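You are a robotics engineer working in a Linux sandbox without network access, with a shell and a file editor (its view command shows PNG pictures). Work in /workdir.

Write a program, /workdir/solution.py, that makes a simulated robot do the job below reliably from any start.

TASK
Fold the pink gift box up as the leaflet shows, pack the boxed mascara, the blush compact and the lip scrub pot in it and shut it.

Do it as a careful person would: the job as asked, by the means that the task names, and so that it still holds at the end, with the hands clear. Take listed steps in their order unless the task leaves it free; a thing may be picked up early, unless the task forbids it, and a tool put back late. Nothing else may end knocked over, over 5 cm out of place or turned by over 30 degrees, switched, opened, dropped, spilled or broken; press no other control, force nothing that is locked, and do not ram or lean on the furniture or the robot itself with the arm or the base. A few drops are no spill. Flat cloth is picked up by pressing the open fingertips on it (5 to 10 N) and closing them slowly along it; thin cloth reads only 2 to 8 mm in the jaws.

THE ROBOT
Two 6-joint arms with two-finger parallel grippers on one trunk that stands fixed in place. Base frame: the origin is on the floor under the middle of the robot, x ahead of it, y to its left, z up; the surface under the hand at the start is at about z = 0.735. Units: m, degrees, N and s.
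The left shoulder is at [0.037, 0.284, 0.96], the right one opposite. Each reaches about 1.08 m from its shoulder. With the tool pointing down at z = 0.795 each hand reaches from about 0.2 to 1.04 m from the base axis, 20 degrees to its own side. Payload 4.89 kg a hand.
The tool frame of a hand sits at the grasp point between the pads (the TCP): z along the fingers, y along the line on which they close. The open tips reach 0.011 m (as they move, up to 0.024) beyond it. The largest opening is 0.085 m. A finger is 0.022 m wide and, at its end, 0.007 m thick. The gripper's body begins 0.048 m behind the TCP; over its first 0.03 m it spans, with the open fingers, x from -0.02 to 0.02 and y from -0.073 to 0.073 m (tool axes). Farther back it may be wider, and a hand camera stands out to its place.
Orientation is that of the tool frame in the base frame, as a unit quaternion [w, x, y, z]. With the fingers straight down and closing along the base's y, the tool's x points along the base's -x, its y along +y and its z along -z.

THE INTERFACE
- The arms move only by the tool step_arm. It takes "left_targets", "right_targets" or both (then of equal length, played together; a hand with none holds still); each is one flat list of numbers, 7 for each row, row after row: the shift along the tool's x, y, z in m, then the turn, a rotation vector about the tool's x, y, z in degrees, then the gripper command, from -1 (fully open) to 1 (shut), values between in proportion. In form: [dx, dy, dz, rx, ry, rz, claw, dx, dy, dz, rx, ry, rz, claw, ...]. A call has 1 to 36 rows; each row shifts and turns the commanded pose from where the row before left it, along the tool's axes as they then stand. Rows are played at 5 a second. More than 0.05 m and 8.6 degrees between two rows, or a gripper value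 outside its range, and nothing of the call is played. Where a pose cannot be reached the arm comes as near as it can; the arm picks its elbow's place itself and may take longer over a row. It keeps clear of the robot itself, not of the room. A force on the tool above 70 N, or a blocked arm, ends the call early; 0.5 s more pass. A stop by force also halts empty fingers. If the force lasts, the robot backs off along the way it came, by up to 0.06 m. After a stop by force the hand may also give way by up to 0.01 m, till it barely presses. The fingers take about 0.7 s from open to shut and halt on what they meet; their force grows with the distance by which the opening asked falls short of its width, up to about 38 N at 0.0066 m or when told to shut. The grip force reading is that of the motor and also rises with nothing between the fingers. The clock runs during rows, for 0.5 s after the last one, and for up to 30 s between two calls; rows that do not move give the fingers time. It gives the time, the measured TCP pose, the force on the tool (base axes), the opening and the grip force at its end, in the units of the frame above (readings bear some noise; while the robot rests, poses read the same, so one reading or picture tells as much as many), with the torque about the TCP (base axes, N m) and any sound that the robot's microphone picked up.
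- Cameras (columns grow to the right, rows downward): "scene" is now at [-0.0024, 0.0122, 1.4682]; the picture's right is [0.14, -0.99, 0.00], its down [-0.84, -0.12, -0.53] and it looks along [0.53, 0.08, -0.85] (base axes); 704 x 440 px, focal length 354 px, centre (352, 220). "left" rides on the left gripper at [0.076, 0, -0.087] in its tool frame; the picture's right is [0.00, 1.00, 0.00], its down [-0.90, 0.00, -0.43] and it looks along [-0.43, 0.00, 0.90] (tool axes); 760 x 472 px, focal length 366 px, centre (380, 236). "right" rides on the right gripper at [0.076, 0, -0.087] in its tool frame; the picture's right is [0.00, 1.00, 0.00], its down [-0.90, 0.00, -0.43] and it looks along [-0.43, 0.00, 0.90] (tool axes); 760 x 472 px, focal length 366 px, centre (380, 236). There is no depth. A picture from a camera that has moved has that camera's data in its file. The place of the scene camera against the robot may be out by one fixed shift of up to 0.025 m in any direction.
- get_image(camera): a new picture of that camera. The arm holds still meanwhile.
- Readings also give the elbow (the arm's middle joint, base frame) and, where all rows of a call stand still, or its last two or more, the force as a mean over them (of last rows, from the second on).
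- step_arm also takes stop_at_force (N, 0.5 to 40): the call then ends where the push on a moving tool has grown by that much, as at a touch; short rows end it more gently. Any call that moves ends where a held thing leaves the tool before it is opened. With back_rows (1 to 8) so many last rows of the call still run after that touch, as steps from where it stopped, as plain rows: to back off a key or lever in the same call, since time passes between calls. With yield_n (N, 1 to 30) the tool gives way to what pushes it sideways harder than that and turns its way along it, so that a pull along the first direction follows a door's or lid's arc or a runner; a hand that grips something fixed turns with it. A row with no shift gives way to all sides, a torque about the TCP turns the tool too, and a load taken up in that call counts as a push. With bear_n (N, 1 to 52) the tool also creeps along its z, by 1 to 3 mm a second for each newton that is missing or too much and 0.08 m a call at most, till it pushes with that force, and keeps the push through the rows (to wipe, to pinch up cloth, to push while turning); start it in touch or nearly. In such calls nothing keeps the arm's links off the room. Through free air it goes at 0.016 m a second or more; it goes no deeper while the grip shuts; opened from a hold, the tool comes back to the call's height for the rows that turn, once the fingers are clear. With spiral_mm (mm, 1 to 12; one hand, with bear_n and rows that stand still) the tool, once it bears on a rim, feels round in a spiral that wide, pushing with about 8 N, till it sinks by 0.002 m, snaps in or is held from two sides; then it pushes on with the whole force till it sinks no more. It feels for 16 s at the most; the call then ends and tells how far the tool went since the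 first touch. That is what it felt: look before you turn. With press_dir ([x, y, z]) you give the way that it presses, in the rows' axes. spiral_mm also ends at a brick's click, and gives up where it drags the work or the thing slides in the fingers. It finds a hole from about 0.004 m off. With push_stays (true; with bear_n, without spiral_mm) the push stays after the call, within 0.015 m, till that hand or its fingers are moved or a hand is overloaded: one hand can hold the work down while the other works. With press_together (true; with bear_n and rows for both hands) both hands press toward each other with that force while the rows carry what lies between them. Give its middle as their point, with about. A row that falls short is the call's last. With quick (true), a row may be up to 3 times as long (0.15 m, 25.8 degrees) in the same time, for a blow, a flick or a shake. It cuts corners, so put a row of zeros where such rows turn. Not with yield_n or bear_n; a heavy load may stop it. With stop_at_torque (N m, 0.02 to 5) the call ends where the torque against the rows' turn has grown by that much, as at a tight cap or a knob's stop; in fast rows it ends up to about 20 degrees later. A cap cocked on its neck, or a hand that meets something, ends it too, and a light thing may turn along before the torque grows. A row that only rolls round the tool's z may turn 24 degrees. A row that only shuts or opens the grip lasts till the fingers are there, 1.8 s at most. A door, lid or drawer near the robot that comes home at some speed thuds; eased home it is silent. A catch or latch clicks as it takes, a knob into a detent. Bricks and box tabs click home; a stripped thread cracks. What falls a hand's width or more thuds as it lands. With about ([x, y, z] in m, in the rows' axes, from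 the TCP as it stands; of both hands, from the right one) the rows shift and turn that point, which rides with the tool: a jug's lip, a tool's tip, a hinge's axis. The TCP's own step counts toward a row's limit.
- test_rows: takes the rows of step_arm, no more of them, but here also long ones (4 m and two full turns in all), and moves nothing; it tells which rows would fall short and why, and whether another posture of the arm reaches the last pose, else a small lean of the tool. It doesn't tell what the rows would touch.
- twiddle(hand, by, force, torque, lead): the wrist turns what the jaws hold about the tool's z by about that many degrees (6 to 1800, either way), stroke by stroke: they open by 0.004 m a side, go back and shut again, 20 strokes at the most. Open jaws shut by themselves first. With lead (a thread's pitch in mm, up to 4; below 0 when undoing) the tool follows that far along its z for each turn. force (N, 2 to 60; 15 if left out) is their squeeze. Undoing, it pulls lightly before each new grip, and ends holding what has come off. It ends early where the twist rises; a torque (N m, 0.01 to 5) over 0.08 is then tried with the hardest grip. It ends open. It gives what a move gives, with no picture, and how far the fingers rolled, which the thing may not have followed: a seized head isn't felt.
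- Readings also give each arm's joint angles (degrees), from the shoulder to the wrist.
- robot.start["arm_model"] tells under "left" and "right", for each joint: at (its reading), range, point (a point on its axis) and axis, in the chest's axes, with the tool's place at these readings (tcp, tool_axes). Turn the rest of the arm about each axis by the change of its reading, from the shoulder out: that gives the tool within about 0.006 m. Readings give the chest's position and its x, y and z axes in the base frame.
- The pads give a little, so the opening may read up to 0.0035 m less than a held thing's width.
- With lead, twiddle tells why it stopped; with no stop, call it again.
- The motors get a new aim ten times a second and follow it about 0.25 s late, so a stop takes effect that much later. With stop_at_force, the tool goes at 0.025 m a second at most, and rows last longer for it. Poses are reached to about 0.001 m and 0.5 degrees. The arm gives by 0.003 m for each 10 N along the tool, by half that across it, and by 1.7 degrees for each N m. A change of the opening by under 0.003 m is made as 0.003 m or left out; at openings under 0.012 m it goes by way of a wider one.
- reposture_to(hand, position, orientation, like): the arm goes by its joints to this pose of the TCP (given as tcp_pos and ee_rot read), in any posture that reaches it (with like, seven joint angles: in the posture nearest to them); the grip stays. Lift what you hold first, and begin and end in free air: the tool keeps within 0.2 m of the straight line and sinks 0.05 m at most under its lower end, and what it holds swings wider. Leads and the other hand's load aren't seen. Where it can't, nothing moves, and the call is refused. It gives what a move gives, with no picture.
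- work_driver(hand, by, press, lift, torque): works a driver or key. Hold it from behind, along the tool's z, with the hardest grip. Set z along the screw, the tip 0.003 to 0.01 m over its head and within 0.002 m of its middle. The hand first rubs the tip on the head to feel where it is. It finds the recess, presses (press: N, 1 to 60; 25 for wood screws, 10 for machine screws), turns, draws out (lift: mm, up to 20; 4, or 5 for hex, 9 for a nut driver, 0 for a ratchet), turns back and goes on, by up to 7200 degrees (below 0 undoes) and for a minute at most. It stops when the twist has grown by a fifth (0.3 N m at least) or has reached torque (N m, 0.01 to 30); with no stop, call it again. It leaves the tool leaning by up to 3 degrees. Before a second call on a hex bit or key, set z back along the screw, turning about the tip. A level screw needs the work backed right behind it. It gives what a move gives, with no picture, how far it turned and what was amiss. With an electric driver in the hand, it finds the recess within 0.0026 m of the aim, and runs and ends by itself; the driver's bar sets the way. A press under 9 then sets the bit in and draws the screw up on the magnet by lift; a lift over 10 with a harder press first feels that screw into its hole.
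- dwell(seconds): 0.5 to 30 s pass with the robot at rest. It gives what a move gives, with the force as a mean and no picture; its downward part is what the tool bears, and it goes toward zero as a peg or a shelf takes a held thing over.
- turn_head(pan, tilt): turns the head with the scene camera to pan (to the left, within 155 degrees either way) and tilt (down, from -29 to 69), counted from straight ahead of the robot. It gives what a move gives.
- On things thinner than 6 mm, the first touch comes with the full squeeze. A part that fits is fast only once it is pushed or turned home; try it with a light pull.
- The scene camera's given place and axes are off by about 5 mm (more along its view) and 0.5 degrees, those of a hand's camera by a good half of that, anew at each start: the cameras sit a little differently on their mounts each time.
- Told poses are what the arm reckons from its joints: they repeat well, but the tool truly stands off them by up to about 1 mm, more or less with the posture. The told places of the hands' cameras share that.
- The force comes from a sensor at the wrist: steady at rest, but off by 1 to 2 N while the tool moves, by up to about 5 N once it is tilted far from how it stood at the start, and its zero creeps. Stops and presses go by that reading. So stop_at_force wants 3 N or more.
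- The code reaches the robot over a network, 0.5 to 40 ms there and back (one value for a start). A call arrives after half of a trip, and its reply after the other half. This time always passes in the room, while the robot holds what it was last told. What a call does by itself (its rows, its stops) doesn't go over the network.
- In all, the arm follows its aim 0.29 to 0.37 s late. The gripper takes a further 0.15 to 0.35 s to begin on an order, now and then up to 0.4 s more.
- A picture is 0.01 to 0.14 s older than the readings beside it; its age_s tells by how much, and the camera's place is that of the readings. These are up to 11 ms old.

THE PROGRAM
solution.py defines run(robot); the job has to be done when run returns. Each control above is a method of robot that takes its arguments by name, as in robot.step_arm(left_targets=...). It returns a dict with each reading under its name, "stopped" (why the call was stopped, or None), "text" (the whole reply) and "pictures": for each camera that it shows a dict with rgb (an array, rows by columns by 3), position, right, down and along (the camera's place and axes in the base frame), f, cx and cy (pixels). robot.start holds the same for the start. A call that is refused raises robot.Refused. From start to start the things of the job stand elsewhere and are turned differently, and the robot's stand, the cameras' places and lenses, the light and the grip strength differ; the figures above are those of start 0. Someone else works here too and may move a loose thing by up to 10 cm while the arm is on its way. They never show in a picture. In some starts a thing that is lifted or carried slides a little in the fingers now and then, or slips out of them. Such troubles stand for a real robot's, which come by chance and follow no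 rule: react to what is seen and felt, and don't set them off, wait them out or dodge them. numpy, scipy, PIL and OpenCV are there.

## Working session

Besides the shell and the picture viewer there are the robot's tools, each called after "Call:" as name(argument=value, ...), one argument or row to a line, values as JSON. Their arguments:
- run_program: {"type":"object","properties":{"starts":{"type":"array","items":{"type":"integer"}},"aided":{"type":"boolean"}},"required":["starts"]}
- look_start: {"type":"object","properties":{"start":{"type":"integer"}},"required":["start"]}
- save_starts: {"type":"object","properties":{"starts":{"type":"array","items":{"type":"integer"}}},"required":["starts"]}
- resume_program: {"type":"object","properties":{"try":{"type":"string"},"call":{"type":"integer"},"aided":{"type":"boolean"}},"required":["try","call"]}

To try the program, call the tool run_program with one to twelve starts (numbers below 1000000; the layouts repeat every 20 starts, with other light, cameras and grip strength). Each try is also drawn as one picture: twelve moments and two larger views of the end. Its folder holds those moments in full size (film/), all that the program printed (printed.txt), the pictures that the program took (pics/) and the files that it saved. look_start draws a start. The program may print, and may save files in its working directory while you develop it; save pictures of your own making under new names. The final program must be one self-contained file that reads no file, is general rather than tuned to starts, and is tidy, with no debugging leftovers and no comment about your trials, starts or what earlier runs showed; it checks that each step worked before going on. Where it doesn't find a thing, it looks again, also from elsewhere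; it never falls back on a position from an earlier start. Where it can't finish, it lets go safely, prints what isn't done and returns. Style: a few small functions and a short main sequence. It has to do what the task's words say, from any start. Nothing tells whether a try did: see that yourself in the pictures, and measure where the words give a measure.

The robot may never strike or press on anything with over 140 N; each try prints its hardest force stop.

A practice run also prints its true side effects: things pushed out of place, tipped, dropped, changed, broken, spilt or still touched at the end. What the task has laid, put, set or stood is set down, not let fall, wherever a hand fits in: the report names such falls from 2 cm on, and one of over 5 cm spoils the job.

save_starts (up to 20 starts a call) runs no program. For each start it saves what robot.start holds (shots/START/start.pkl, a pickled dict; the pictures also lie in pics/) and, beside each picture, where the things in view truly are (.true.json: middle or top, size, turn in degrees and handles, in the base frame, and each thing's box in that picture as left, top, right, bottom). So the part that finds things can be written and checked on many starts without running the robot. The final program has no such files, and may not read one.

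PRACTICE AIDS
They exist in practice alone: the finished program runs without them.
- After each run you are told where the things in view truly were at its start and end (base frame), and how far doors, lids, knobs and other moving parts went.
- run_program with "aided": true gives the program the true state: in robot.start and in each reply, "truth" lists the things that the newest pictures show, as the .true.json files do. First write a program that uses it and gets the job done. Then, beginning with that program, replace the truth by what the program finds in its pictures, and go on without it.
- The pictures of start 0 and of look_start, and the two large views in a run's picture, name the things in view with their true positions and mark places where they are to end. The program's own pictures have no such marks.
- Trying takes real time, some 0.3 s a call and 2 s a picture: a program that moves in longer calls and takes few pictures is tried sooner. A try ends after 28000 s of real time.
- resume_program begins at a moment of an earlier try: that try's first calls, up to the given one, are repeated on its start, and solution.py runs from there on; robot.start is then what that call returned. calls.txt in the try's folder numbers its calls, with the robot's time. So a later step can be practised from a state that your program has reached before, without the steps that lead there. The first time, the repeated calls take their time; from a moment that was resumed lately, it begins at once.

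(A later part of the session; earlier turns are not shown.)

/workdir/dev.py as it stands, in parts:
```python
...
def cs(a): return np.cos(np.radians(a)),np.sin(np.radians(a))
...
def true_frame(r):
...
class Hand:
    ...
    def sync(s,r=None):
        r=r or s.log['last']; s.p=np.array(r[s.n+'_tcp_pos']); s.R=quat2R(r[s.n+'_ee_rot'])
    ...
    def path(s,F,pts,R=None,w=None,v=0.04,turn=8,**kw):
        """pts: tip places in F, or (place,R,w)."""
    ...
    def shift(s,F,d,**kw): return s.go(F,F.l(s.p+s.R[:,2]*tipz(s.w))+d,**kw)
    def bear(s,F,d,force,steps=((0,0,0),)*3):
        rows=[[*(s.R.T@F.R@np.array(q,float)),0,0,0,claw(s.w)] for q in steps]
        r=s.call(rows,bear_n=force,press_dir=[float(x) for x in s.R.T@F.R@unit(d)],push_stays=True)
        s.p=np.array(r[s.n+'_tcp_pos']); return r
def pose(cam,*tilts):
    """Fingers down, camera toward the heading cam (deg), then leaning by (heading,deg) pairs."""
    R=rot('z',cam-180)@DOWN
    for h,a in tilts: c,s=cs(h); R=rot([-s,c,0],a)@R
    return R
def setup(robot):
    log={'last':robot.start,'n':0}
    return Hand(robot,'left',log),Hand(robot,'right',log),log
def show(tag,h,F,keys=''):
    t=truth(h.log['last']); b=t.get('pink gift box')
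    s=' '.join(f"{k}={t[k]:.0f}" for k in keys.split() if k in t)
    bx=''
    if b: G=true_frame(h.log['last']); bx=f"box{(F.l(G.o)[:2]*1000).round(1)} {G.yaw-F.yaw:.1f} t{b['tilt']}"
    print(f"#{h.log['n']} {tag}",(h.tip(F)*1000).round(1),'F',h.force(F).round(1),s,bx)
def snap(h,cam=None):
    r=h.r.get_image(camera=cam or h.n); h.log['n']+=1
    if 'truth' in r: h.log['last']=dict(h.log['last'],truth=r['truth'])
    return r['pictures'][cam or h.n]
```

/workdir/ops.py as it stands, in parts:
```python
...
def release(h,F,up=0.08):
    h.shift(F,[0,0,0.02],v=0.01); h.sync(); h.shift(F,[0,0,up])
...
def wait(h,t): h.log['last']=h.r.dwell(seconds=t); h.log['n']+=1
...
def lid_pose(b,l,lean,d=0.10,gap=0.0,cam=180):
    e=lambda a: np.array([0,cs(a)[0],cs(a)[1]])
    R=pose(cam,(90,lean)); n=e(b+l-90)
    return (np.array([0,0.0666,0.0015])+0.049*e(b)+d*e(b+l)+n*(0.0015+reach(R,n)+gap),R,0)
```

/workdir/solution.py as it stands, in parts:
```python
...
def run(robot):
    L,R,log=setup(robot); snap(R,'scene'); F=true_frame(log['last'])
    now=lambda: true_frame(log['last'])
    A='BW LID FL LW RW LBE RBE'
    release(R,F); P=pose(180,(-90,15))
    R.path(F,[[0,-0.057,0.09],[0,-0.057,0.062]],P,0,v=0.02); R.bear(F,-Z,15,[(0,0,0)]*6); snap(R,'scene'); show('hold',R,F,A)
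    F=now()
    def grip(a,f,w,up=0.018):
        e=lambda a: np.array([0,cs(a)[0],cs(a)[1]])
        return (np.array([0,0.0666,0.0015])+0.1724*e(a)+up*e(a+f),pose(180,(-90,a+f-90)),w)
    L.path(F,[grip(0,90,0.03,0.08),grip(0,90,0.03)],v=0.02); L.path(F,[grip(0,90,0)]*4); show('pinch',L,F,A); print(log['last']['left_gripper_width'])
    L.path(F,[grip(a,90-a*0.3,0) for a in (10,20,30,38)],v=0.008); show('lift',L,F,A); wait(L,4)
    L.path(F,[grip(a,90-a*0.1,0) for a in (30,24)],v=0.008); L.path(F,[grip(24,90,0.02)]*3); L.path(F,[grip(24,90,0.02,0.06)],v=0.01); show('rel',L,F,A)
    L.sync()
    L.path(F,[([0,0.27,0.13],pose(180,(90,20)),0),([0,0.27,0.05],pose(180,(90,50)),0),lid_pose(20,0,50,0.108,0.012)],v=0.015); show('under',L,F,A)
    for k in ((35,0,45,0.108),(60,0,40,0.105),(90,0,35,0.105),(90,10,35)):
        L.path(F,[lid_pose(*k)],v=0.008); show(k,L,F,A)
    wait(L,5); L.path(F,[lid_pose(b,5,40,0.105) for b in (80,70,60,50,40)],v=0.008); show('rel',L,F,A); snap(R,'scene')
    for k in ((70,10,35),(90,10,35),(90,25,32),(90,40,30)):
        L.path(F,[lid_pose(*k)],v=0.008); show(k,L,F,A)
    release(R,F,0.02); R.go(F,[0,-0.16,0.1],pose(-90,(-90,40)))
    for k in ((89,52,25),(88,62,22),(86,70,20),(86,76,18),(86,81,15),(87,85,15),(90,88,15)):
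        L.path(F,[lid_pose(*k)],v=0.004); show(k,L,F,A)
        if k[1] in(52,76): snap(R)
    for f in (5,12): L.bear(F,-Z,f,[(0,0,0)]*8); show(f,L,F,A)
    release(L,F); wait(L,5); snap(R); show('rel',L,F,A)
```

Call:
resume_program(
  try="029_start19",
  call=205,
  aided=true,
)

```text
start 19: the program ran to its end; ended at 532 s after 43 calls; force stops 0; side effects: none; picture: runs/031_start19/film.png
truly, at the start (base frame, m): pink gift box middle [0.432, 0.113, 0.736], turned 10.0 degrees; boxed mascara middle [0.445, -0.16, 0.749], turned 102.0 degrees; pink gift box inside top [0.431, 0.114, 0.738], turned 10.0 degrees; blush compact middle [0.522, -0.163, 0.748], turned 85.0 degrees; lip scrub pot middle [0.593, -0.129, 0.749], turned 106.0 degrees; gift box leaflet middle [0.724, 0.186, 0.868], turned -92.0 degrees; pink gift box right back ear middle [0.522, 0.221, 0.736], turned to 0.0 degrees (shut 90.0, open 0.0); pink gift box right side middle [0.539, 0.132, 0.736], turned to -0.0 degrees (shut 90.0, open 0.0); pink gift box back wall middle [0.415, 0.202, 0.736], turned to -0.0 degrees (shut 90.0, open 0.0); pink gift box right lid wing middle [0.496, 0.308, 0.736], turned to 0.0 degrees (shut 90.0, open 0.0); spares tray middle [0.523, -0.151, 0.743], turned 97.0 degrees; pink gift box lid middle [0.4, 0.287, 0.736], turned to -0.0 degrees (shut 90.0, open 0.0); pink gift box right front ear middle [0.555, 0.041, 0.736], turned to -0.0 degrees (shut 90.0, open 0.0); pink gift box front wall middle [0.448, 0.023, 0.736], turned to -0.0 degrees (shut 90.0, open 0.0); pink gift box wall top middle [0.453, -0.005, 0.736], turned to -0.0 degrees (shut 90.0, open 0.0); pink gift box inner wall middle [0.458, -0.032, 0.736],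 turned to 0.0 degrees (shut 90.0, open 0.0)
truly, at the end (base frame, m): pink gift box middle [0.461, 0.081, 0.736], turned 10.0 degrees; boxed mascara middle [0.445, -0.16, 0.749], turned 102.0 degrees; pink gift box inside top [0.461, 0.082, 0.738], turned 10.0 degrees; blush compact middle [0.522, -0.163, 0.748], turned 85.0 degrees; lip scrub pot middle [0.593, -0.129, 0.749], turned 106.0 degrees; pink gift box wall top middle [0.473, 0.018, 0.785], turned to 90.6 degrees (shut 90.0, open 0.0); pink gift box inner wall middle [0.472, 0.022, 0.761], turned to 88.6 degrees (shut 90.0, open 0.0); pink gift box front wall middle [0.473, 0.015, 0.761], turned to 89.4 degrees (shut 90.0, open 0.0); spares tray middle [0.523, -0.151, 0.743], turned 97.0 degrees; pink gift box left side middle [0.379, 0.065, 0.761], turned to 90.3 degrees (shut 90.0, open 0.0); pink gift box right side middle [0.544, 0.096, 0.761], turned to 89.7 degrees (shut 90.0, open 0.0); pink gift box left back ear middle [0.394, 0.132, 0.761], turned to 90.4 degrees (shut 90.0, open 0.0); pink gift box right back ear middle [0.505, 0.154, 0.761], turned to 88.6 degrees (shut 90.0, open 0.0); pink gift box back wall middle [0.445, 0.17, 0.74], turned to 8.7 degrees (shut 90.0, open 0.0); pink gift box lid middle [0.429, 0.254, 0.753], turned to -0.4 degrees (shut 90.0, open 0.0); pink gift box left lid wing middle [0.354, 0.24, 0.771], turned to 99.7 degrees (shut 90.0, open 0.0)
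truly, parts that move: pink gift box right back ear turns from 90 (shut) to 0 (open) degrees: 0 at the start, 0 to 88.6 on the way, 88.6 at the end; pink gift box right side turns from 90 (shut) to 0 (open) degrees: -0 at the start, -0 to 89.7 on the way, 89.7 at the end; pink gift box back wall turns from 90 (shut) to 0 (open) degrees: -0 at the start, -0.1 to 27.5 on the way, 8.7 at the end; pink gift box right lid wing turns from 90 (shut) to 0 (open) degrees: 0 at the start, 0 to 98.3 on the way, 98.3 at the end; pink gift box lid turns from 90 (shut) to 0 (open) degrees: -0 at the start, -0.9 to 13.1 on the way, -0.4 at the end; pink gift box right front ear turns from 90 (shut) to 0 (open) degrees: -0 at the start, -0 to -0 on the way, -0 at the end; pink gift box front wall turns from 90 (shut) to 0 (open) degrees: -0 at the start, -0 to 89.4 on the way, 89.4 at the end; pink gift box wall top turns from 90 (shut) to 0 (open) degrees: -0 at the start, -0 to 90.6 on the way, 90.6 at the end
27
#9 lift [  0.5 195.4 122.7] F [ 0.   3.4 -0.4] BW=26 LID=13 FL=76 LW=100 RW=98 LBE=90 RBE=89 box[0.5 0.5] 0.2 t1
#13 rel [ -0.1 200.  125.7] F [ 0.3  0.8 -1.1] BW=8 LID=-1 FL=88 LW=100 RW=98 LBE=90 RBE=89 box[0.8 0.4] 0.2 t0
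#14 under [ -0.1 221.1  36.9] F [-0.1  2.6  1.7] BW=6 LID=-1 FL=132 LW=100 RW=98 LBE=90 RBE=89 box[0.8 0.4] 0.2 t0
#15 (35, 0, 45, 0.108) [ -0.2 200.   85.5] F [0.1 0.8 0.8] BW=9 LID=-0 FL=99 LW=100 RW=98 LBE=90 RBE=89 box[0.8 0.4] 0.2 t0
#16 (60, 0, 40, 0.105) [ -0.5 150.5 131.4] F [0.  0.8 0.2] BW=9 LID=-0 FL=99 LW=100 RW=98 LBE=90 RBE=89 box[0.8 0.4] 0.2 t0
#17 (90, 0, 35, 0.105) [ -0.5  73.7 156. ] F [0.7 0.8 0.8] BW=9 LID=-0 FL=99 LW=100 RW=98 LBE=90 RBE=89 box[0.8 0.4] 0.2 t0
#18 (90, 10, 35) [ -0.6  55.7 150.2] F [-0.4  1.4  0.9] BW=9 LID=-0 FL=99 LW=100 RW=98 LBE=90 RBE=89 box[0.8 0.4] 0.2 t0
#20 rel [ -0.7 184.2 101.5] F [0.3 0.3 1.5] BW=9 LID=-0 FL=99 LW=100 RW=98 LBE=90 RBE=89 box[0.8 0.4] 0.2 t0
#22 (70, 10, 35) [ -0.5 108.  145.3] F [0.2 1.2 0.7] BW=9 LID=-0 FL=99 LW=100 RW=98 LBE=90 RBE=89 box[0.8 0.4] 0.2 t0
#23 (90, 10, 35) [ -0.7  55.7 150.3] F [-0.3  1.8  0.7] BW=9 LID=-0 FL=99 LW=100 RW=98 LBE=90 RBE=89 box[0.8 0.4] 0.2 t0
#24 (90, 25, 32) [ -0.4  29.1 143.4] F [0.6 1.  1.6] BW=9 LID=-0 FL=99 LW=100 RW=98 LBE=90 RBE=89 box[0.8 0.4] 0.2 t0
#25 (90, 40, 30) [ -0.4   5.5 129.7] F [0.8 0.7 1. ] BW=9 LID=-0 FL=99 LW=100 RW=98 LBE=90 RBE=89 box[0.8 0.4] 0.2 t0
#29 (89, 52, 25) [ -0.6  -8.1 115.9] F [1.  0.9 1.3] BW=9 LID=-0 FL=99 LW=100 RW=98 LBE=90 RBE=89 box[ 0.4 -0. ] 0.0 t0
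#31 (88, 62, 22) [ -0.2 -16.6 103.5] F [-0.2  1.6  1.4] BW=9 LID=-0 LW=100 LBE=90 RBE=89 box[ 0.3 -0. ] -0.0 t0
#32 (86, 70, 20) [ -0.1 -20.6  93.9] F [0.7 0.3 0.4] BW=9 LID=-0 LW=100 LBE=90 RBE=89 box[ 0.3 -0. ] -0.0 t0
#33 (86, 76, 18) [ -0.4 -23.9  84. ] F [0.7 0.7 0.8] BW=9 LID=-0 LW=100 LBE=90 RBE=89 box[ 0.3 -0. ] -0.0 t0
#35 (86, 81, 15) [  0.  -26.6  75.8] F [0.1 0.9 0.9] BW=9 LID=-0 LW=100 LBE=90 RBE=89 box[ 0.3 -0. ] -0.0 t0
#36 (87, 85, 15) [ -0.2 -28.8  67.6] F [0.7 1.2 0.8] BW=9 LID=-0 LW=100 LBE=90 RBE=89 box[ 0.3 -0. ] -0.0 t0
#37 (90, 88, 15) [ -0.4 -33.1  58.4] F [-0.   0.5  1.1] BW=9 LID=-0 LW=100 LBE=90 RBE=89 box[ 0.3 -0. ] -0.0 t0
#38 5 [ -0.5 -33.   49.2] F [0.2 0.4 0.8] BW=9 LID=-0 LW=100 LBE=90 RBE=89 box[ 0.3 -0. ] -0.0 t0
#39 12 [ -0.3 -33.4  22.5] F [0.4 0.7 0.7] BW=9 LID=-0 LW=100 LBE=90 RBE=89 box[ 0.3 -0. ] -0.0 t0
#43 rel [ -0.6 -33.2 121.8] F [-0.2  0.7  0.4] BW=9 LID=-0 LW=100 LBE=90 RBE=89 box[ 0.3 -0. ] -0.0 t0
```

```bash
cd /workdir; python3 - <<'EOF'
s=open('solution.py').read()
s=s.replace("for a in (10,20,30,38)]","for a in (10,20,30,45)]").replace("for a in (30,24)],v=0.008); L.path(F,[grip(24,90,0.02)]*3); L.path(F,[grip(24,90,0.02,0.06)],v=0.01)","for a in (35,25,16)],v=0.008); L.path(F,[grip(16,90,0.02)]*3); L.path(F,[grip(16,90,0.02,0.06)],v=0.01)")
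s=s.replace("[([0,0.27,0.13],pose(180,(90,20)),0),([0,0.27,0.05],pose(180,(90,50)),0),lid_pose(20,0,50,0.108,0.012)]","[([0,0.27,0.13],pose(180,(90,20)),0),([0,0.27,0.05],pose(180,(90,50)),0),([0,0.25,0.012],pose(180,(90,50)),0),([0,0.225,0.012],pose(180,(90,50)),0)]")
s=s.replace("((35,0,45,0.108),","((20,0,50,0.108),(35,0,50,0.108),")
open('solution.py','w').write(s)
EOF
```

```text
(no output)
```

Call:
resume_program(
  try="029_start19",
  call=205,
  aided=true,
)

```text
start 19: the program ran to its end; ended at 535 s after 44 calls; force stops 0; side effects: gift flap is still touched; picture: runs/032_start19/film.png
truly, at the start (base frame, m): pink gift box middle [0.432, 0.113, 0.736], turned 10.0 degrees; boxed mascara middle [0.445, -0.16, 0.749], turned 102.0 degrees; pink gift box inside top [0.431, 0.114, 0.738], turned 10.0 degrees; blush compact middle [0.522, -0.163, 0.748], turned 85.0 degrees; lip scrub pot middle [0.593, -0.129, 0.749], turned 106.0 degrees; gift box leaflet middle [0.724, 0.186, 0.868], turned -92.0 degrees; pink gift box right back ear middle [0.522, 0.221, 0.736], turned to 0.0 degrees (shut 90.0, open 0.0); pink gift box right side middle [0.539, 0.132, 0.736], turned to -0.0 degrees (shut 90.0, open 0.0); pink gift box back wall middle [0.415, 0.202, 0.736], turned to -0.0 degrees (shut 90.0, open 0.0); pink gift box right lid wing middle [0.496, 0.308, 0.736], turned to 0.0 degrees (shut 90.0, open 0.0); spares tray middle [0.523, -0.151, 0.743], turned 97.0 degrees; pink gift box lid middle [0.4, 0.287, 0.736], turned to -0.0 degrees (shut 90.0, open 0.0); pink gift box right front ear middle [0.555, 0.041, 0.736], turned to -0.0 degrees (shut 90.0, open 0.0); pink gift box front wall middle [0.448, 0.023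, 0.736], turned to -0.0 degrees (shut 90.0, open 0.0); pink gift box wall top middle [0.453, -0.005, 0.736], turned to -0.0 degrees (shut 90.0, open 0.0); pink gift box inner wall middle [0.458, -0.032, 0.736], turned to 0.0 degrees (shut 90.0, open 0.0)
truly, at the end (base frame, m): pink gift box middle [0.467, 0.056, 0.737], turned 11.0 degrees; boxed mascara middle [0.445, -0.16, 0.749], turned 102.0 degrees; blush compact middle [0.522, -0.163, 0.748], turned 85.0 degrees; lip scrub pot middle [0.593, -0.129, 0.749], turned 106.0 degrees; pink gift box lid flap middle [0.47, 0.04, 0.888], turned to 13.7 degrees (shut 90.0, open 0.0); pink gift box lid middle [0.46, 0.095, 0.83], turned to 57.6 degrees (shut 90.0, open 0.0); pink gift box wall top middle [0.479, -0.007, 0.785], turned to 94.2 degrees (shut 90.0, open 0.0); pink gift box left lid wing middle [0.387, 0.066, 0.82], turned to 99.6 degrees (shut 90.0, open 0.0); pink gift box right lid wing middle [0.538, 0.094, 0.82], turned to 98.2 degrees (shut 90.0, open 0.0); pink gift box front wall middle [0.48, -0.01, 0.761], turned to 89.4 degrees (shut 90.0, open 0.0); pink gift box inner wall middle [0.478, -0.003, 0.761], turned to 85.0 degrees (shut 90.0, open 0.0); spares tray middle [0.523, -0.151, 0.743], turned 97.0 degrees; pink gift box back wall middle [0.453, 0.128, 0.76], turned to 73.3 degrees (shut 90.0, open 0.0); pink gift box left side middle [0.385, 0.04, 0.761], turned to 90.3 degrees (shut 90.0, open 0.0); pink gift box left back ear middle [0.4, 0.108, 0.761], turned to 89.4 degrees (shut 90.0, open 0.0); pink gift box right side middle [0.55, 0.071, 0.761], turned to 89.7 degrees (shut 90.0, open 0.0)
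truly, parts that move: pink gift box right back ear turns from 90 (shut) to 0 (open) degrees: 0 at the start, 0 to 90.1 on the way, 90 at the end; pink gift box right side turns from 90 (shut) to 0 (open) degrees: -0 at the start, -0 to 89.7 on the way, 89.7 at the end; pink gift box back wall turns from 90 (shut) to 0 (open) degrees: -0 at the start, -0.1 to 90.5 on the way, 73.3 at the end; pink gift box right lid wing turns from 90 (shut) to 0 (open) degrees: 0 at the start, 0 to 98.3 on the way, 98.2 at the end; pink gift box lid turns from 90 (shut) to 0 (open) degrees: -0 at the start, -0 to 88.5 on the way, 57.6 at the end; pink gift box right front ear turns from 90 (shut) to 0 (open) degrees: -0 at the start, -0 to -0 on the way, -0 at the end; pink gift box front wall turns from 90 (shut) to 0 (open) degrees: -0 at the start, -0 to 89.4 on the way, 89.4 at the end; pink gift box wall top turns from 90 (shut) to 0 (open) degrees: -0 at the start, -0 to 94.2 on the way, 94.2 at the end
 box[1.2 0.3] 0.1 t0
#14 under [  0.3 225.7  12.3] F [0.4 0.9 0.8] BW=14 LID=0 FL=89 LW=100 RW=98 LBE=90 RBE=89 box[1.2 0.3] 0.1 t0
#15 (20, 0, 50, 0.108) [  0.8 217.5  48.4] F [0.2 0.9 0.2] BW=22 LID=3 FL=89 LW=100 RW=98 LBE=90 RBE=89 box[1.2 0.3] 0.1 t0
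#16 (35, 0, 50, 0.108) [  0.3 200.3  85.3] F [0.8 1.4 0. ] BW=30 LID=7 FL=89 LW=100 RW=98 LBE=90 RBE=89 box[1.2 0.3] 0.1 t1
#17 (60, 0, 40, 0.105) [  0.3 151.3 130.6] F [0.2 1.7 0. ] BW=52 LID=10 FL=89 LW=100 RW=98 LBE=90 RBE=89 box[1.5 0.3] 0.2 t2
#18 (90, 0, 35, 0.105) [ -0.3  74.4 155.4] F [0.5 2.1 0.2] BW=82 LID=10 FL=89 LW=100 RW=98 LBE=90 RBE=89 box[1.5 0.3] 0.2 t1
#19 (90, 10, 35) [ -0.3  56.3 150.1] F [-0.4  1.8  1.7] BW=90 LID=10 FL=89 LW=100 RW=98 LBE=90 RBE=90 box[1.6 0.5] 0.4 t0
#21 rel [  0.1 185.2 101.8] F [0.1 0.7 1.3] BW=45 LID=1 FL=89 LW=100 RW=98 LBE=90 RBE=89 box[1.6 0.5] 0.4 t0
#23 (70, 10, 35) [  0.2 109.2 144.4] F [0.  1.9 1.5] BW=74 LID=4 FL=89 LW=100 RW=98 LBE=90 RBE=89 box[1.6 0.5] 0.4 t0
#24 (90, 10, 35) [ -0.   56.9 149.7] F [-0.2  1.7  0.6] BW=90 LID=8 FL=89 LW=100 RW=98 LBE=90 RBE=90 box[1.5 0.3] 0.2 t0
#25 (90, 25, 32) [  0.3  30.5 143.7] F [0.3 3.8 2. ] BW=90 LID=22 FL=89 LW=100 RW=98 LBE=90 RBE=90 box[1.5 0.3] 0.2 t1
#26 (90, 40, 30) [  1.4  18.2 138.4] F [-2.6 41.1 24.7] BW=90 LID=27 FL=73 LW=100 RW=98 LBE=90 RBE=90 box[ 2.2 -4.9] -0.2 t0
#30 (89, 52, 25) [  0.8  -6.7 116.3] F [1.5 1.6 1.5] BW=90 LID=45 FL=8 LW=100 RW=98 LBE=90 RBE=90 box[  2. -10.] -0.2 t0
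#32 (88, 62, 22) [  0.3 -15.5 103.2] F [0.3 1.3 2. ] BW=90 LID=54 FL=9 LW=100 RW=98 LBE=90 RBE=90 box[  1.8 -10.9] -0.3 t0
#33 (86, 70, 20) [  0.6 -19.2  93.8] F [0.8 1.  2.5] BW=90 LID=60 FL=9 LW=100 RW=98 LBE=90 RBE=90 box[  2.1 -10.9] -0.2 t0
#34 (86, 76, 18) [  0.4 -22.7  83. ] F [0.9 1.7 1.5] BW=90 LID=68 FL=9 LW=100 RW=98 LBE=90 box[  1.9 -11.3] -0.2 t0
#36 (86, 81, 15) [  0.  -25.5  75.5] F [0.6 1.  1.9] BW=90 LID=73 FL=9 LW=100 RW=98 LBE=90 box[  1.7 -12.3] -0.2 t0
#37 (87, 85, 15) [  0.6 -27.7  67.2] F [0.1 1.1 1.8] BW=90 LID=79 FL=9 LW=100 RW=98 LBE=90 box[  1.8 -12.9] -0.2 t0
#38 (90, 88, 15) [ -0.1 -31.8  57.3] F [0.3 1.3 2. ] BW=90 LID=86 FL=9 LW=100 RW=98 LBE=90 box[  1.3 -15.5] -0.0 t0
#39 5 [ -0.  -31.9  54.7] F [-0.6  0.9  4.7] BW=90 LID=88 FL=6 LW=100 RW=98 LBE=90 box[  1.3 -15.5] -0.0 t0
#40 12 [ -0.  -31.7  53.5] F [-2.   2.4 12.1] BW=90 LID=88 FL=-4 LW=100 RW=98 LBE=90 box[  1.3 -15.5] -0.0 t0
#44 rel [  0.7 -31.9 149. ] F [0.4 0.8 0.5] BW=73 LID=58 FL=14 LW=100 RW=98 LBE=89 box[  1.4 -25.6] 0.3 t0
```

```bash
cd /workdir; cat > solution.py <<'EOF'
import sys; sys.path.insert(0,'/workdir')
from ops import *
def run(robot):
    L,R,log=setup(robot); snap(R,'scene'); F=true_frame(log['last'])
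    now=lambda: true_frame(log['last'])
    A='BW LID FL LW RW'
    release(R,F); P=pose(-90,(-90,40))
    R.path(F,[[0,-0.06,0.12],[0,-0.056,0.07]],P,0,v=0.02); R.bear(F,-Z,12,[(0,0,0)]*8); snap(R,'scene'); show('hold',R,F,A)
    F=now()
    def grip(a,f,w,up=0.018):
        e=lambda a: np.array([0,cs(a)[0],cs(a)[1]])
        return (np.array([0,0.0666,0.0015])+0.1724*e(a)+up*e(a+f),pose(180,(-90,a+f-90)),w)
    L.path(F,[grip(0,95,0.03,0.08),grip(0,95,0.03)],v=0.02); L.path(F,[grip(0,95,0)]*4)
    L.path(F,[grip(a,93,0) for a in (10,20,30,42)],v=0.008); show('lift',L,F,A); wait(L,3)
    L.path(F,[grip(a,95,0) for a in (30,22,14)],v=0.008); L.path(F,[grip(14,95,0.02)]*3); L.path(F,[grip(14,95,0.02,0.06)],v=0.01); show('rel',L,F,A)
    L.sync()
    L.path(F,[([0,0.27,0.13],pose(180,(90,20)),0),([0,0.27,0.05],pose(180,(90,50)),0),([0,0.25,0.012],pose(180,(90,50)),0),([0,0.225,0.012],pose(180,(90,50)),0)],v=0.015)
    L.path(F,[lid_pose(*k) for k in ((20,0,50,0.108),(35,0,50,0.108),(60,0,40,0.105),(90,0,35,0.105),(90,10,35))],v=0.008); show('up',L,F,A)
    wait(L,5); snap(R,'scene')
    for k in ((90,25,32),(89,40,30),(88,50,25)):
        L.path(F,[lid_pose(*k)],v=0.008); show(k,L,F,A)
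    R.shift(F,[0,-0.012,0.008],v=0.005); R.sync(); R.path(F,[[0,-0.085,0.06],[0,-0.085,0.03],[0,-0.077,0.025]],v=0.01); show('stop',R,F,A); snap(R)
    for k in ((87,62,22),(86,70,20),(86,76,18),(86,81,15),(87,85,15),(90,88,15)):
        L.path(F,[lid_pose(*k)],v=0.004); show(k,L,F,A)
        if k[1] in(70,): snap(R)
    for f in (5,12): L.bear(F,-Z,f,[(0,0,0)]*8); show(f,L,F,A)
    release(L,F); wait(L,5); snap(R); show('rel',L,F,A)
EOF
```

```text
(no output)
```

Call:
resume_program(
  try="029_start19",
  call=205,
  aided=true,
)

```text
start 19: the program ran to its end; ended at 520 s after 36 calls; force stops 0; side effects: gift lid is still touched; picture: runs/033_start19/film.png
truly, at the start (base frame, m): pink gift box middle [0.432, 0.113, 0.736], turned 10.0 degrees; boxed mascara middle [0.445, -0.16, 0.749], turned 102.0 degrees; pink gift box inside top [0.431, 0.114, 0.738], turned 10.0 degrees; blush compact middle [0.522, -0.163, 0.748], turned 85.0 degrees; lip scrub pot middle [0.593, -0.129, 0.749], turned 106.0 degrees; gift box leaflet middle [0.724, 0.186, 0.868], turned -92.0 degrees; pink gift box right back ear middle [0.522, 0.221, 0.736], turned to 0.0 degrees (shut 90.0, open 0.0); pink gift box right side middle [0.539, 0.132, 0.736], turned to -0.0 degrees (shut 90.0, open 0.0); pink gift box back wall middle [0.415, 0.202, 0.736], turned to -0.0 degrees (shut 90.0, open 0.0); pink gift box right lid wing middle [0.496, 0.308, 0.736], turned to 0.0 degrees (shut 90.0, open 0.0); spares tray middle [0.523, -0.151, 0.743], turned 97.0 degrees; pink gift box lid middle [0.4, 0.287, 0.736], turned to -0.0 degrees (shut 90.0, open 0.0); pink gift box right front ear middle [0.555, 0.041, 0.736], turned to -0.0 degrees (shut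 90.0, open 0.0); pink gift box front wall middle [0.448, 0.023, 0.736], turned to -0.0 degrees (shut 90.0, open 0.0); pink gift box wall top middle [0.453, -0.005, 0.736], turned to -0.0 degrees (shut 90.0, open 0.0); pink gift box inner wall middle [0.458, -0.032, 0.736], turned to 0.0 degrees (shut 90.0, open 0.0)
truly, at the end (base frame, m): pink gift box middle [0.485, -0.029, 0.744], turned 10.0 degrees; boxed mascara middle [0.45, -0.185, 0.749], turned 105.0 degrees; blush compact middle [0.527, -0.185, 0.748], turned 88.0 degrees; pink gift box lid middle [0.472, 0.043, 0.859], turned to 23.2 degrees (shut 90.0, open 0.0); pink gift box lid flap middle [0.477, 0.017, 0.915], turned to 99.7 degrees (shut 90.0, open 0.0); pink gift box back wall middle [0.472, 0.043, 0.775], turned to 67.2 degrees (shut 90.0, open 0.0); pink gift box left back ear middle [0.419, 0.02, 0.775], turned to 90.1 degrees (shut 90.0, open 0.0); pink gift box right back ear middle [0.53, 0.04, 0.775], turned to 89.0 degrees (shut 90.0, open 0.0); pink gift box left side middle [0.403, -0.047, 0.768], turned to 90.3 degrees (shut 90.0, open 0.0); pink gift box inner wall middle [0.496, -0.09, 0.762], turned to 89.2 degrees (shut 90.0, open 0.0); pink gift box left lid wing middle [0.4, 0.011, 0.86], turned to 99.6 degrees (shut 90.0, open 0.0); pink gift box wall top middle [0.497, -0.097, 0.786], turned to 90.0 degrees (shut 90.0, open 0.0); pink gift box front wall middle [0.497, -0.097, 0.761], turned to 89.4 degrees (shut 90.0, open 0.0); pink gift box right side middle [0.568, -0.017, 0.768], turned to 89.7 degrees (shut 90.0, open 0.0); pink gift box right lid wing middle [0.551, 0.038, 0.86], turned to 98.1 degrees (shut 90.0, open 0.0); spares tray middle [0.527, -0.174, 0.743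], turned 100.0 degrees
truly, parts that move: pink gift box right back ear turns from 90 (shut) to 0 (open) degrees: 0 at the start, 0 to 90.1 on the way, 89 at the end; pink gift box right side turns from 90 (shut) to 0 (open) degrees: -0 at the start, -0 to 89.7 on the way, 89.7 at the end; pink gift box back wall turns from 90 (shut) to 0 (open) degrees: -0 at the start, -0.1 to 90.5 on the way, 67.2 at the end; pink gift box right lid wing turns from 90 (shut) to 0 (open) degrees: 0 at the start, 0 to 98.3 on the way, 98.1 at the end; pink gift box lid turns from 90 (shut) to 0 (open) degrees: -0 at the start, -0 to 45.8 on the way, 23.2 at the end; pink gift box right front ear turns from 90 (shut) to 0 (open) degrees: -0 at the start, -0 to -0 on the way, -0 at the end; pink gift box front wall turns from 90 (shut) to 0 (open) degrees: -0 at the start, -0 to 89.4 on the way, 89.4 at the end; pink gift box wall top turns from 90 (shut) to 0 (open) degrees: -0 at the start, -0 to 90 on the way, 90 at the end
#6 hold [  0.6 -57.2  59.1] F [-1.4  1.3 11.7] BW=-0 LID=0 FL=99 LW=100 RW=98 box[-0.2 -0.1] 0.1 t0
#9 lift [  0.  182.4 129.3] F [-1.1  3.1 -0.4] BW=29 LID=14 FL=90 LW=100 RW=98 box[ 0.5 -0. ] 0.4 t2
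#13 rel [  0.2 213.9 100.4] F [-0.3  0.8 -0.4] BW=10 LID=0 FL=95 LW=100 RW=98 box[0.5 0.2] 0.2 t0
#15 up [ -0.8  56.1 148.9] F [0.  2.2 1.2] BW=89 LID=10 FL=95 LW=100 RW=98 box[1.1 0.6] 0.3 t1
#18 (90, 25, 32) [ -0.6  30.2 142.3] F [1.6 2.2 1.8] BW=90 LID=22 FL=95 LW=100 RW=98 box[1.1 0.6] 0.3 t1
#19 (89, 40, 30) [ -0.4   8.9 129.4] F [0.8 2.1 1.6] BW=90 LID=37 FL=95 LW=100 RW=98 box[1.1 0.6] 0.3 t1
#20 (88, 50, 25) [ -0.6  -2.3 119.1] F [-0.4  1.8  2.2] BW=90 LID=46 FL=95 LW=100 RW=98 box[1.1 0.6] 0.3 t1
#22 stop [ -0.5 -76.9  24.9] F [ 2.5  2.2 -1.7] BW=69 LID=24 FL=95 LW=100 RW=98 box[  2.6 -91.6] -3.5 t0
#24 (87, 62, 22) [ -0.8 -14.5 102.9] F [0.3 1.2 1.3] BW=75 LID=26 FL=95 LW=100 RW=98 box[  2.6 -91.8] -3.3 t0
#25 (86, 70, 20) [ -0.3 -19.8  91.7] F [-0.2  1.1  1.9] BW=79 LID=26 FL=95 LW=100 RW=98 box[  2.6 -91.8] -3.3 t0
#27 (86, 76, 18) [ -0.7 -23.4  82.3] F [0.8 1.4 2.1] BW=83 LID=27 FL=95 LW=100 RW=98 box[  2.6 -91.8] -3.3 t0
#28 (86, 81, 15) [ -1.1 -25.7  73.8] F [0.6 1.9 2.3] BW=87 LID=26 FL=95 LW=100 RW=98 box[  2.5 -92.1] -3.3 t0
#29 (87, 85, 15) [ -1.1 -27.5  67.3] F [1.3 3.5 4.1] BW=90 LID=21 FL=99 LW=100 RW=98 box[  2.5 -94.6] -3.1 t0
#30 (90, 88, 15) [ -1.6 -31.4  56.3] F [0.7 1.6 3. ] BW=88 LID=20 FL=99 LW=100 RW=98 box[   3.2 -104.9] -1.5 t0
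#31 5 [ -0.7 -31.7  53.5] F [-0.5  2.6  2.5] BW=88 LID=19 FL=99 LW=100 RW=98 box[   3.8 -106. ] -1.4 t0
#32 12 [ -0.5 -32.   43.1] F [0.5 4.9 4.9] BW=90 LID=17 FL=101 LW=100 RW=98 box[   3.6 -108.4] -1.1 t0
#36 rel [ -0.3 -32.7 141.3] F [0.4 0.9 0.1] BW=67 LID=23 FL=100 LW=100 RW=98 box[   3.9 -112.1] -0.2 t6
```

```bash
cd /workdir; python3 - <<'EOF'
s=open('solution.py').read()
s=s.replace("P=pose(-90,(-90,40))","P=pose(-90,(-90,22))").replace("[[0,-0.06,0.12],[0,-0.056,0.07]],P,0,v=0.02); R.bear(F,-Z,12,","[[0,-0.072,0.12],[0,-0.072,0.06]],P,0,v=0.02); R.bear(F,-Z,25,")
s=s.replace("    R.shift(F,[0,-0.012,0.008],v=0.005); R.sync(); R.path(F,[[0,-0.085,0.06],[0,-0.085,0.03],[0,-0.077,0.025]],v=0.01); show('stop',R,F,A); snap(R)\n","")
s=s.replace("((87,62,22),(86,70,20),(86,76,18),(86,81,15),(87,85,15),(90,88,15))","((85,62,30),(82,70,30),(82,76,30),(83,81,30),(86,85,30),(90,88,30))").replace("(88,50,25)","(88,50,30)")
s=s.replace("    release(L,F); wait(L,5); snap(R)","    release(L,F); release(R,F); wait(L,5); snap(R)")
open('solution.py','w').write(s)
EOF
```

```text
(no output)
```

Call:
resume_program(
  try="029_start19",
  call=205,
  aided=true,
)

```text
start 19: the program ran to its end; ended at 520 s after 35 calls; force stops 1, the hardest at 74 N; side effects: none; picture: runs/034_start19/film.png
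truly, at the start (base frame, m): pink gift box middle [0.432, 0.113, 0.736], turned 10.0 degrees; boxed mascara middle [0.445, -0.16, 0.749], turned 102.0 degrees; pink gift box inside top [0.431, 0.114, 0.738], turned 10.0 degrees; blush compact middle [0.522, -0.163, 0.748], turned 85.0 degrees; lip scrub pot middle [0.593, -0.129, 0.749], turned 106.0 degrees; gift box leaflet middle [0.724, 0.186, 0.868], turned -92.0 degrees; pink gift box right back ear middle [0.522, 0.221, 0.736], turned to 0.0 degrees (shut 90.0, open 0.0); pink gift box right side middle [0.539, 0.132, 0.736], turned to -0.0 degrees (shut 90.0, open 0.0); pink gift box back wall middle [0.415, 0.202, 0.736], turned to -0.0 degrees (shut 90.0, open 0.0); pink gift box right lid wing middle [0.496, 0.308, 0.736], turned to 0.0 degrees (shut 90.0, open 0.0); spares tray middle [0.523, -0.151, 0.743], turned 97.0 degrees; pink gift box lid middle [0.4, 0.287, 0.736], turned to -0.0 degrees (shut 90.0, open 0.0); pink gift box right front ear middle [0.555, 0.041, 0.736], turned to -0.0 degrees (shut 90.0, open 0.0); pink gift box front wall middle [0.448, 0.023, 0.736], turned to -0.0 degrees (shut 90.0, open 0.0); pink gift box wall top middle [0.453, -0.005, 0.736], turned to -0.0 degrees (shut 90.0, open 0.0); pink gift box inner wall middle [0.458, -0.032, 0.736], turned to 0.0 degrees (shut 90.0, open 0.0)
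truly, at the end (base frame, m): pink gift box middle [0.464, 0.081, 0.737], turned 11.0 degrees; boxed mascara middle [0.445, -0.16, 0.749], turned 102.0 degrees; pink gift box inside top [0.464, 0.082, 0.738], turned 11.0 degrees; blush compact middle [0.522, -0.163, 0.748], turned 85.0 degrees; lip scrub pot middle [0.593, -0.129, 0.749], turned 106.0 degrees; pink gift box lid flap middle [0.448, 0.167, 0.895], turned to 95.0 degrees (shut 90.0, open 0.0); pink gift box wall top middle [0.476, 0.018, 0.785], turned to 94.9 degrees (shut 90.0, open 0.0); pink gift box front wall middle [0.476, 0.015, 0.761], turned to 89.5 degrees (shut 90.0, open 0.0); pink gift box inner wall middle [0.475, 0.022, 0.761], turned to 84.2 degrees (shut 90.0, open 0.0); pink gift box lid middle [0.445, 0.183, 0.834], turned to 38.0 degrees (shut 90.0, open 0.0); pink gift box left lid wing middle [0.373, 0.151, 0.839], turned to 99.6 degrees (shut 90.0, open 0.0); pink gift box right lid wing middle [0.524, 0.179, 0.839], turned to 98.2 degrees (shut 90.0, open 0.0); pink gift box left side middle [0.381, 0.065, 0.761], turned to 90.2 degrees (shut 90.0, open 0.0); pink gift box right side middle [0.547, 0.096, 0.761], turned to 89.8 degrees (shut 90.0, open 0.0); pink gift box left back ear middle [0.397, 0.132, 0.761], turned to 90.6 degrees (shut 90.0, open 0.0); pink gift box right back ear middle [0.508, 0.154, 0.761], turned to 88.9 degrees (shut 90.0, open 0.0)
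truly, parts that move: pink gift box right back ear turns from 90 (shut) to 0 (open) degrees: 0 at the start, 0 to 107.2 on the way, 88.9 at the end; pink gift box right side turns from 90 (shut) to 0 (open) degrees: -0 at the start, -0 to 89.8 on the way, 89.8 at the end; pink gift box back wall turns from 90 (shut) to 0 (open) degrees: -0 at the start, -0.1 to 91.2 on the way, 47.9 at the end; pink gift box right lid wing turns from 90 (shut) to 0 (open) degrees: 0 at the start, 0 to 98.3 on the way, 98.2 at the end; pink gift box lid turns from 90 (shut) to 0 (open) degrees: -0 at the start, -0 to 70.1 on the way, 38 at the end; pink gift box right front ear turns from 90 (shut) to 0 (open) degrees: -0 at the start, -0 to -0 on the way, -0 at the end; pink gift box front wall turns from 90 (shut) to 0 (open) degrees: -0 at the start, -0 to 89.5 on the way, 89.5 at the end; pink gift box wall top turns from 90 (shut) to 0 (open) degrees: -0 at the start, -0 to 95 on the way, 94.9 at the end
#6 hold [  1.  -72.4  49. ] F [-5.1  0.3 26.8] BW=-0 LID=0 FL=99 LW=100 RW=98 box[-0.2 -0.1] 0.1 t0
#9 lift [  0.7 182.7 129.7] F [-0.2  3.1 -1.3] BW=30 LID=14 FL=91 LW=100 RW=98 box[0.6 0.7] 0.4 t2
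#13 rel [  0.7 214.5  99.7] F [-0.1  0.4 -0.5] BW=11 LID=0 FL=94 LW=100 RW=98 box[0.8 0.7] 0.4 t0
#15 up [ -0.2  55.7 149.1] F [0.7 1.3 1.7] BW=89 LID=10 FL=94 LW=100 RW=98 box[1.6 0.8] 0.4 t1
#18 (90, 25, 32) [ -0.3  29.5 142.4] F [1.1 2.4 2.4] BW=90 LID=23 FL=94 LW=100 RW=98 box[1.6 0.8] 0.4 t1
#19 (89, 40, 30) [ -0.2   8.1 130.3] F [1.  2.7 1.5] BW=90 LID=37 FL=94 LW=100 RW=98 box[1.6 0.8] 0.4 t1
#20 (88, 50, 30) [ -0.6  -3.1 118.5] F [-0.   1.5  2.4] BW=90 LID=46 FL=94 LW=100 RW=98 box[1.6 0.8] 0.4 t1
#21 (85, 62, 30) [ -0.6 -11.5 106. ] F [1.9 0.8 2.1] BW=90 LID=55 FL=94 LW=100 RW=98 box[1.6 0.8] 0.4 t0
#22 (82, 70, 30) [ -0.4 -13.7  98.4] F [0.4 0.4 2.4] BW=90 LID=60 FL=94 LW=100 RW=98 box[1.6 0.8] 0.4 t0
#24 (82, 76, 30) [ -0.5 -17.9  88.9] F [0.8 1.6 2.5] BW=90 LID=66 FL=94 LW=100 RW=98 box[1.7 0.7] 0.4 t0
#25 (83, 81, 30) [ -0.  -20.5  83.1] F [0.1 5.5 7.7] BW=90 LID=70 FL=94 LW=100 RW=98 box[1.7 0.7] 0.4 t0
#26 (86, 85, 30) [  0.2 -22.   82.2] F [-6.1 20.2 34.7] BW=91 LID=70 FL=95 LW=100 RW=98 box[1.8 0.5] 0.4 t0
  ! left stopped in row 4 (left hand): the force on the tool passed its limit at 74 N (the readings are from after the stop); the commanded pose is now the measured one
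#27 (90, 88, 30) [  1.7 -22.3  82.8] F [-0.3  4.2  7. ] BW=91 LID=70 FL=95 LW=100 RW=98 box[ 2.8 -0.7] 0.3 t0
#28 5 [  1.7 -22.5  82.8] F [-0.5  4.8  5.8] BW=91 LID=70 FL=95 LW=100 RW=98 box[ 2.8 -0.7] 0.3 t0
#29 12 [  1.8 -22.5  82.7] F [-1.5  6.1 10.9] BW=91 LID=70 FL=95 LW=100 RW=98 box[ 2.8 -0.7] 0.3 t0
#35 rel [  0.6 -23.3 179.7] F [0.4 0.9 1. ] BW=48 LID=38 FL=95 LW=100 RW=98 box[ 2.8 -0.5] 0.3 t0
```

```bash
cd /workdir; python3 - <<'EOF'
s=open('solution.py').read()
s=s.replace("P=pose(-90,(-90,22))","P=pose(-90,(-90,20))").replace("-0.072","-0.064")
a=s.index("    for k in ((90,25,32)")
s=s[:a]+'''    L.path(F,[lid_pose(*k) for k in ((90,25,32),(90,40,30),(90,50,30),(90,60,30))],v=0.008); show('60',L,F,A)
    for l in (66,70,74,78,81):
        L.path(F,[lid_pose(90,l,30)],v=0.003,stop_at_force=14); show(l,L,F,A)
        if l==70: snap(R)
    R.shift(F,[0,-0.012,0.008],v=0.005); R.sync(); R.shift(F,[0,-0.04,0.04]); show('off',L,F,A)
    for f in (5,12,20): L.bear(F,-Z,f,[(0,0,0)]*8); show(f,L,F,A)
    release(L,F); wait(L,5); snap(R); show('rel',L,F,A+' WT IW')
'''
s=s.replace("grip(a,93,0)","grip(a,100,0)").replace(",95,",",100,")
open('solution.py','w').write(s)
EOF
```

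```text
(no output)
```

Call:
resume_program(
  try="029_start19",
  call=205,
  aided=true,
)

```text
start 19: the program ran to its end; ended at 521 s after 33 calls; force stops 0; side effects: none; picture: runs/035_start19/film.png
truly, at the start (base frame, m): pink gift box middle [0.432, 0.113, 0.736], turned 10.0 degrees; boxed mascara middle [0.445, -0.16, 0.749], turned 102.0 degrees; pink gift box inside top [0.431, 0.114, 0.738], turned 10.0 degrees; blush compact middle [0.522, -0.163, 0.748], turned 85.0 degrees; lip scrub pot middle [0.593, -0.129, 0.749], turned 106.0 degrees; gift box leaflet middle [0.724, 0.186, 0.868], turned -92.0 degrees; pink gift box right back ear middle [0.522, 0.221, 0.736], turned to 0.0 degrees (shut 90.0, open 0.0); pink gift box right side middle [0.539, 0.132, 0.736], turned to -0.0 degrees (shut 90.0, open 0.0); pink gift box back wall middle [0.415, 0.202, 0.736], turned to -0.0 degrees (shut 90.0, open 0.0); pink gift box right lid wing middle [0.496, 0.308, 0.736], turned to 0.0 degrees (shut 90.0, open 0.0); spares tray middle [0.523, -0.151, 0.743], turned 97.0 degrees; pink gift box lid middle [0.4, 0.287, 0.736], turned to -0.0 degrees (shut 90.0, open 0.0); pink gift box right front ear middle [0.555, 0.041, 0.736], turned to -0.0 degrees (shut 90.0, open 0.0); pink gift box front wall middle [0.448, 0.023, 0.736], turned to -0.0 degrees (shut 90.0, open 0.0); pink gift box wall top middle [0.453, -0.005, 0.736], turned to -0.0 degrees (shut 90.0, open 0.0); pink gift box inner wall middle [0.458, -0.032, 0.736], turned to 0.0 degrees (shut 90.0, open 0.0)
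truly, at the end (base frame, m): pink gift box middle [0.464, 0.076, 0.737], turned 11.0 degrees; boxed mascara middle [0.445, -0.16, 0.749], turned 102.0 degrees; pink gift box inside top [0.464, 0.077, 0.738], turned 11.0 degrees; blush compact middle [0.522, -0.163, 0.748], turned 85.0 degrees; lip scrub pot middle [0.593, -0.129, 0.749], turned 106.0 degrees; pink gift box lid flap middle [0.455, 0.125, 0.886], turned to 99.1 degrees (shut 90.0, open 0.0); pink gift box wall top middle [0.476, 0.013, 0.786], turned to 90.0 degrees (shut 90.0, open 0.0); pink gift box front wall middle [0.476, 0.01, 0.761], turned to 89.4 degrees (shut 90.0, open 0.0); pink gift box inner wall middle [0.475, 0.017, 0.761], turned to 89.1 degrees (shut 90.0, open 0.0); pink gift box lid middle [0.449, 0.157, 0.834], turned to 53.1 degrees (shut 90.0, open 0.0); pink gift box left lid wing middle [0.377, 0.125, 0.833], turned to 99.6 degrees (shut 90.0, open 0.0); pink gift box right lid wing middle [0.528, 0.154, 0.833], turned to 98.2 degrees (shut 90.0, open 0.0); pink gift box left side middle [0.382, 0.06, 0.761], turned to 90.3 degrees (shut 90.0, open 0.0); spares tray middle [0.523, -0.151, 0.743], turned 97.0 degrees; pink gift box right side middle [0.547, 0.091, 0.761], turned to 89.7 degrees (shut 90.0, open 0.0); pink gift box left back ear middle [0.397, 0.128, 0.761], turned to 89.4 degrees (shut 90.0, open 0.0)
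truly, parts that move: pink gift box right back ear turns from 90 (shut) to 0 (open) degrees: 0 at the start, 0 to 90.1 on the way, 88.5 at the end; pink gift box right side turns from 90 (shut) to 0 (open) degrees: -0 at the start, -0 to 89.7 on the way, 89.7 at the end; pink gift box back wall turns from 90 (shut) to 0 (open) degrees: -0 at the start, -0.1 to 90.5 on the way, 50.7 at the end; pink gift box right lid wing turns from 90 (shut) to 0 (open) degrees: 0 at the start, 0 to 98.3 on the way, 98.2 at the end; pink gift box lid turns from 90 (shut) to 0 (open) degrees: -0 at the start, -0 to 92.9 on the way, 53.1 at the end; pink gift box right front ear turns from 90 (shut) to 0 (open) degrees: -0 at the start, -0 to -0 on the way, -0 at the end; pink gift box front wall turns from 90 (shut) to 0 (open) degrees: -0 at the start, -0 to 89.4 on the way, 89.4 at the end; pink gift box wall top turns from 90 (shut) to 0 (open) degrees: -0 at the start, -0 to 90 on the way, 90 at the end
#6 hold [  0.5 -64.3  52.4] F [-5.1 -0.4 23.5] BW=-0 LID=0 FL=99 LW=100 RW=98 box[-0.2 -0.1] 0.1 t0
#9 lift [  0.3 181.5 127.3] F [ 0.3  2.9 -0.3] BW=30 LID=14 FL=97 LW=100 RW=98 box[0.8 0.7] 0.4 t1
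#13 rel [  0.1 209.4  97.6] F [-0.2  0.7 -0.5] BW=11 LID=0 FL=99 LW=100 RW=98 box[1.3 0.6] 0.3 t0
#15 up [ -0.1  56.8 149.4] F [0.5 1.8 1.3] BW=89 LID=10 FL=99 LW=100 RW=98 box[1.9 0.7] 0.4 t1
#18 60 [ -0.2 -18.3 101.5] F [-0.1  1.8  2.2] BW=90 LID=59 FL=99 LW=100 RW=98 box[1.9 0.7] 0.4 t1
#19 66 [ -0.2 -22.5  92.9] F [0.1 1.4 2.8] BW=90 LID=65 FL=101 LW=100 RW=98 box[1.9 0.7] 0.4 t0
#20 70 [ -0.4 -26.   86.7] F [0.2 1.  1.6] BW=90 LID=69 FL=105 LW=100 RW=98 box[2.1 0.7] 0.3 t0
#22 74 [ -0.7 -28.   81.4] F [1.  1.9 2.5] BW=90 LID=73 FL=104 LW=100 RW=98 box[2.  0.7] 0.3 t0
#23 78 [ -0.3 -29.6  74.7] F [-0.1  1.4  2.6] BW=90 LID=77 FL=105 LW=100 RW=98 box[2.  0.7] 0.3 t0
#24 81 [ -0.3 -30.6  70.1] F [0.6 1.6 2.9] BW=90 LID=80 FL=108 LW=100 RW=98 box[2.  0.7] 0.3 t0
#26 off [ -0.1 -31.1  69.6] F [-0.1  1.4  1.6] BW=90 LID=80 FL=99 LW=100 RW=98 box[ 2.3 -3.3] -0.2 t0
#27 5 [ -0.4 -31.1  65.7] F [0.7 0.4 2.3] BW=90 LID=82 FL=99 LW=100 RW=98 box[ 2.3 -3.5] -0.0 t0
#28 12 [ -0.2 -30.8  52.1] F [0.  0.8 1.6] BW=90 LID=91 FL=99 LW=100 RW=98 box[ 2.3 -3.3] -0.2 t0
#29 20 [ -0.  -31.1  47.1] F [-4.7  2.2 22. ] BW=90 LID=93 FL=100 LW=100 RW=98 box[ 2.3 -3.5] -0.0 t0
#33 rel [ -0.6 -30.7 139.6] F [0.4 0.5 0.3] LID=53 FL=99 LW=100 RW=98 WT=90 IW=89 box[ 1.8 -5.4] 0.4 t0
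```

```bash
cd /workdir
python3 - <<'EOF'
s=open('solution.py').read()
s=s.replace("P=pose(-90,(-90,20))","P=pose(-90,(-90,30))").replace("-0.064","-0.0645").replace("-0.0645,0.06]","-0.0645,0.065]")
s=s.replace("L.path(F,[grip(a,100,0) for a in (10,20,30,42)]","L.path(F,[grip(a,100-a,0) for a in (10,20,30,42)]").replace("grip(a,100,0) for a in (30,22,14)","grip(a,75,0) for a in (30,22,14)").replace("grip(14,100","grip(14,78")
s=s.replace("(90,50,30),(90,60,30))","(90,50,30))").replace("for l in (66,70,74,78,81)","for l in (55,60,65,70,74,78,81)")
s=s.replace("for f in (5,12,20): L.bear(F,-Z,f,[(0,0,0)]*8)","for f in (12,12): L.bear(F,-Z,f,[(0,0,0)]*12)")
open('solution.py','w').write(s)
EOF
```

```text
(no output)
```

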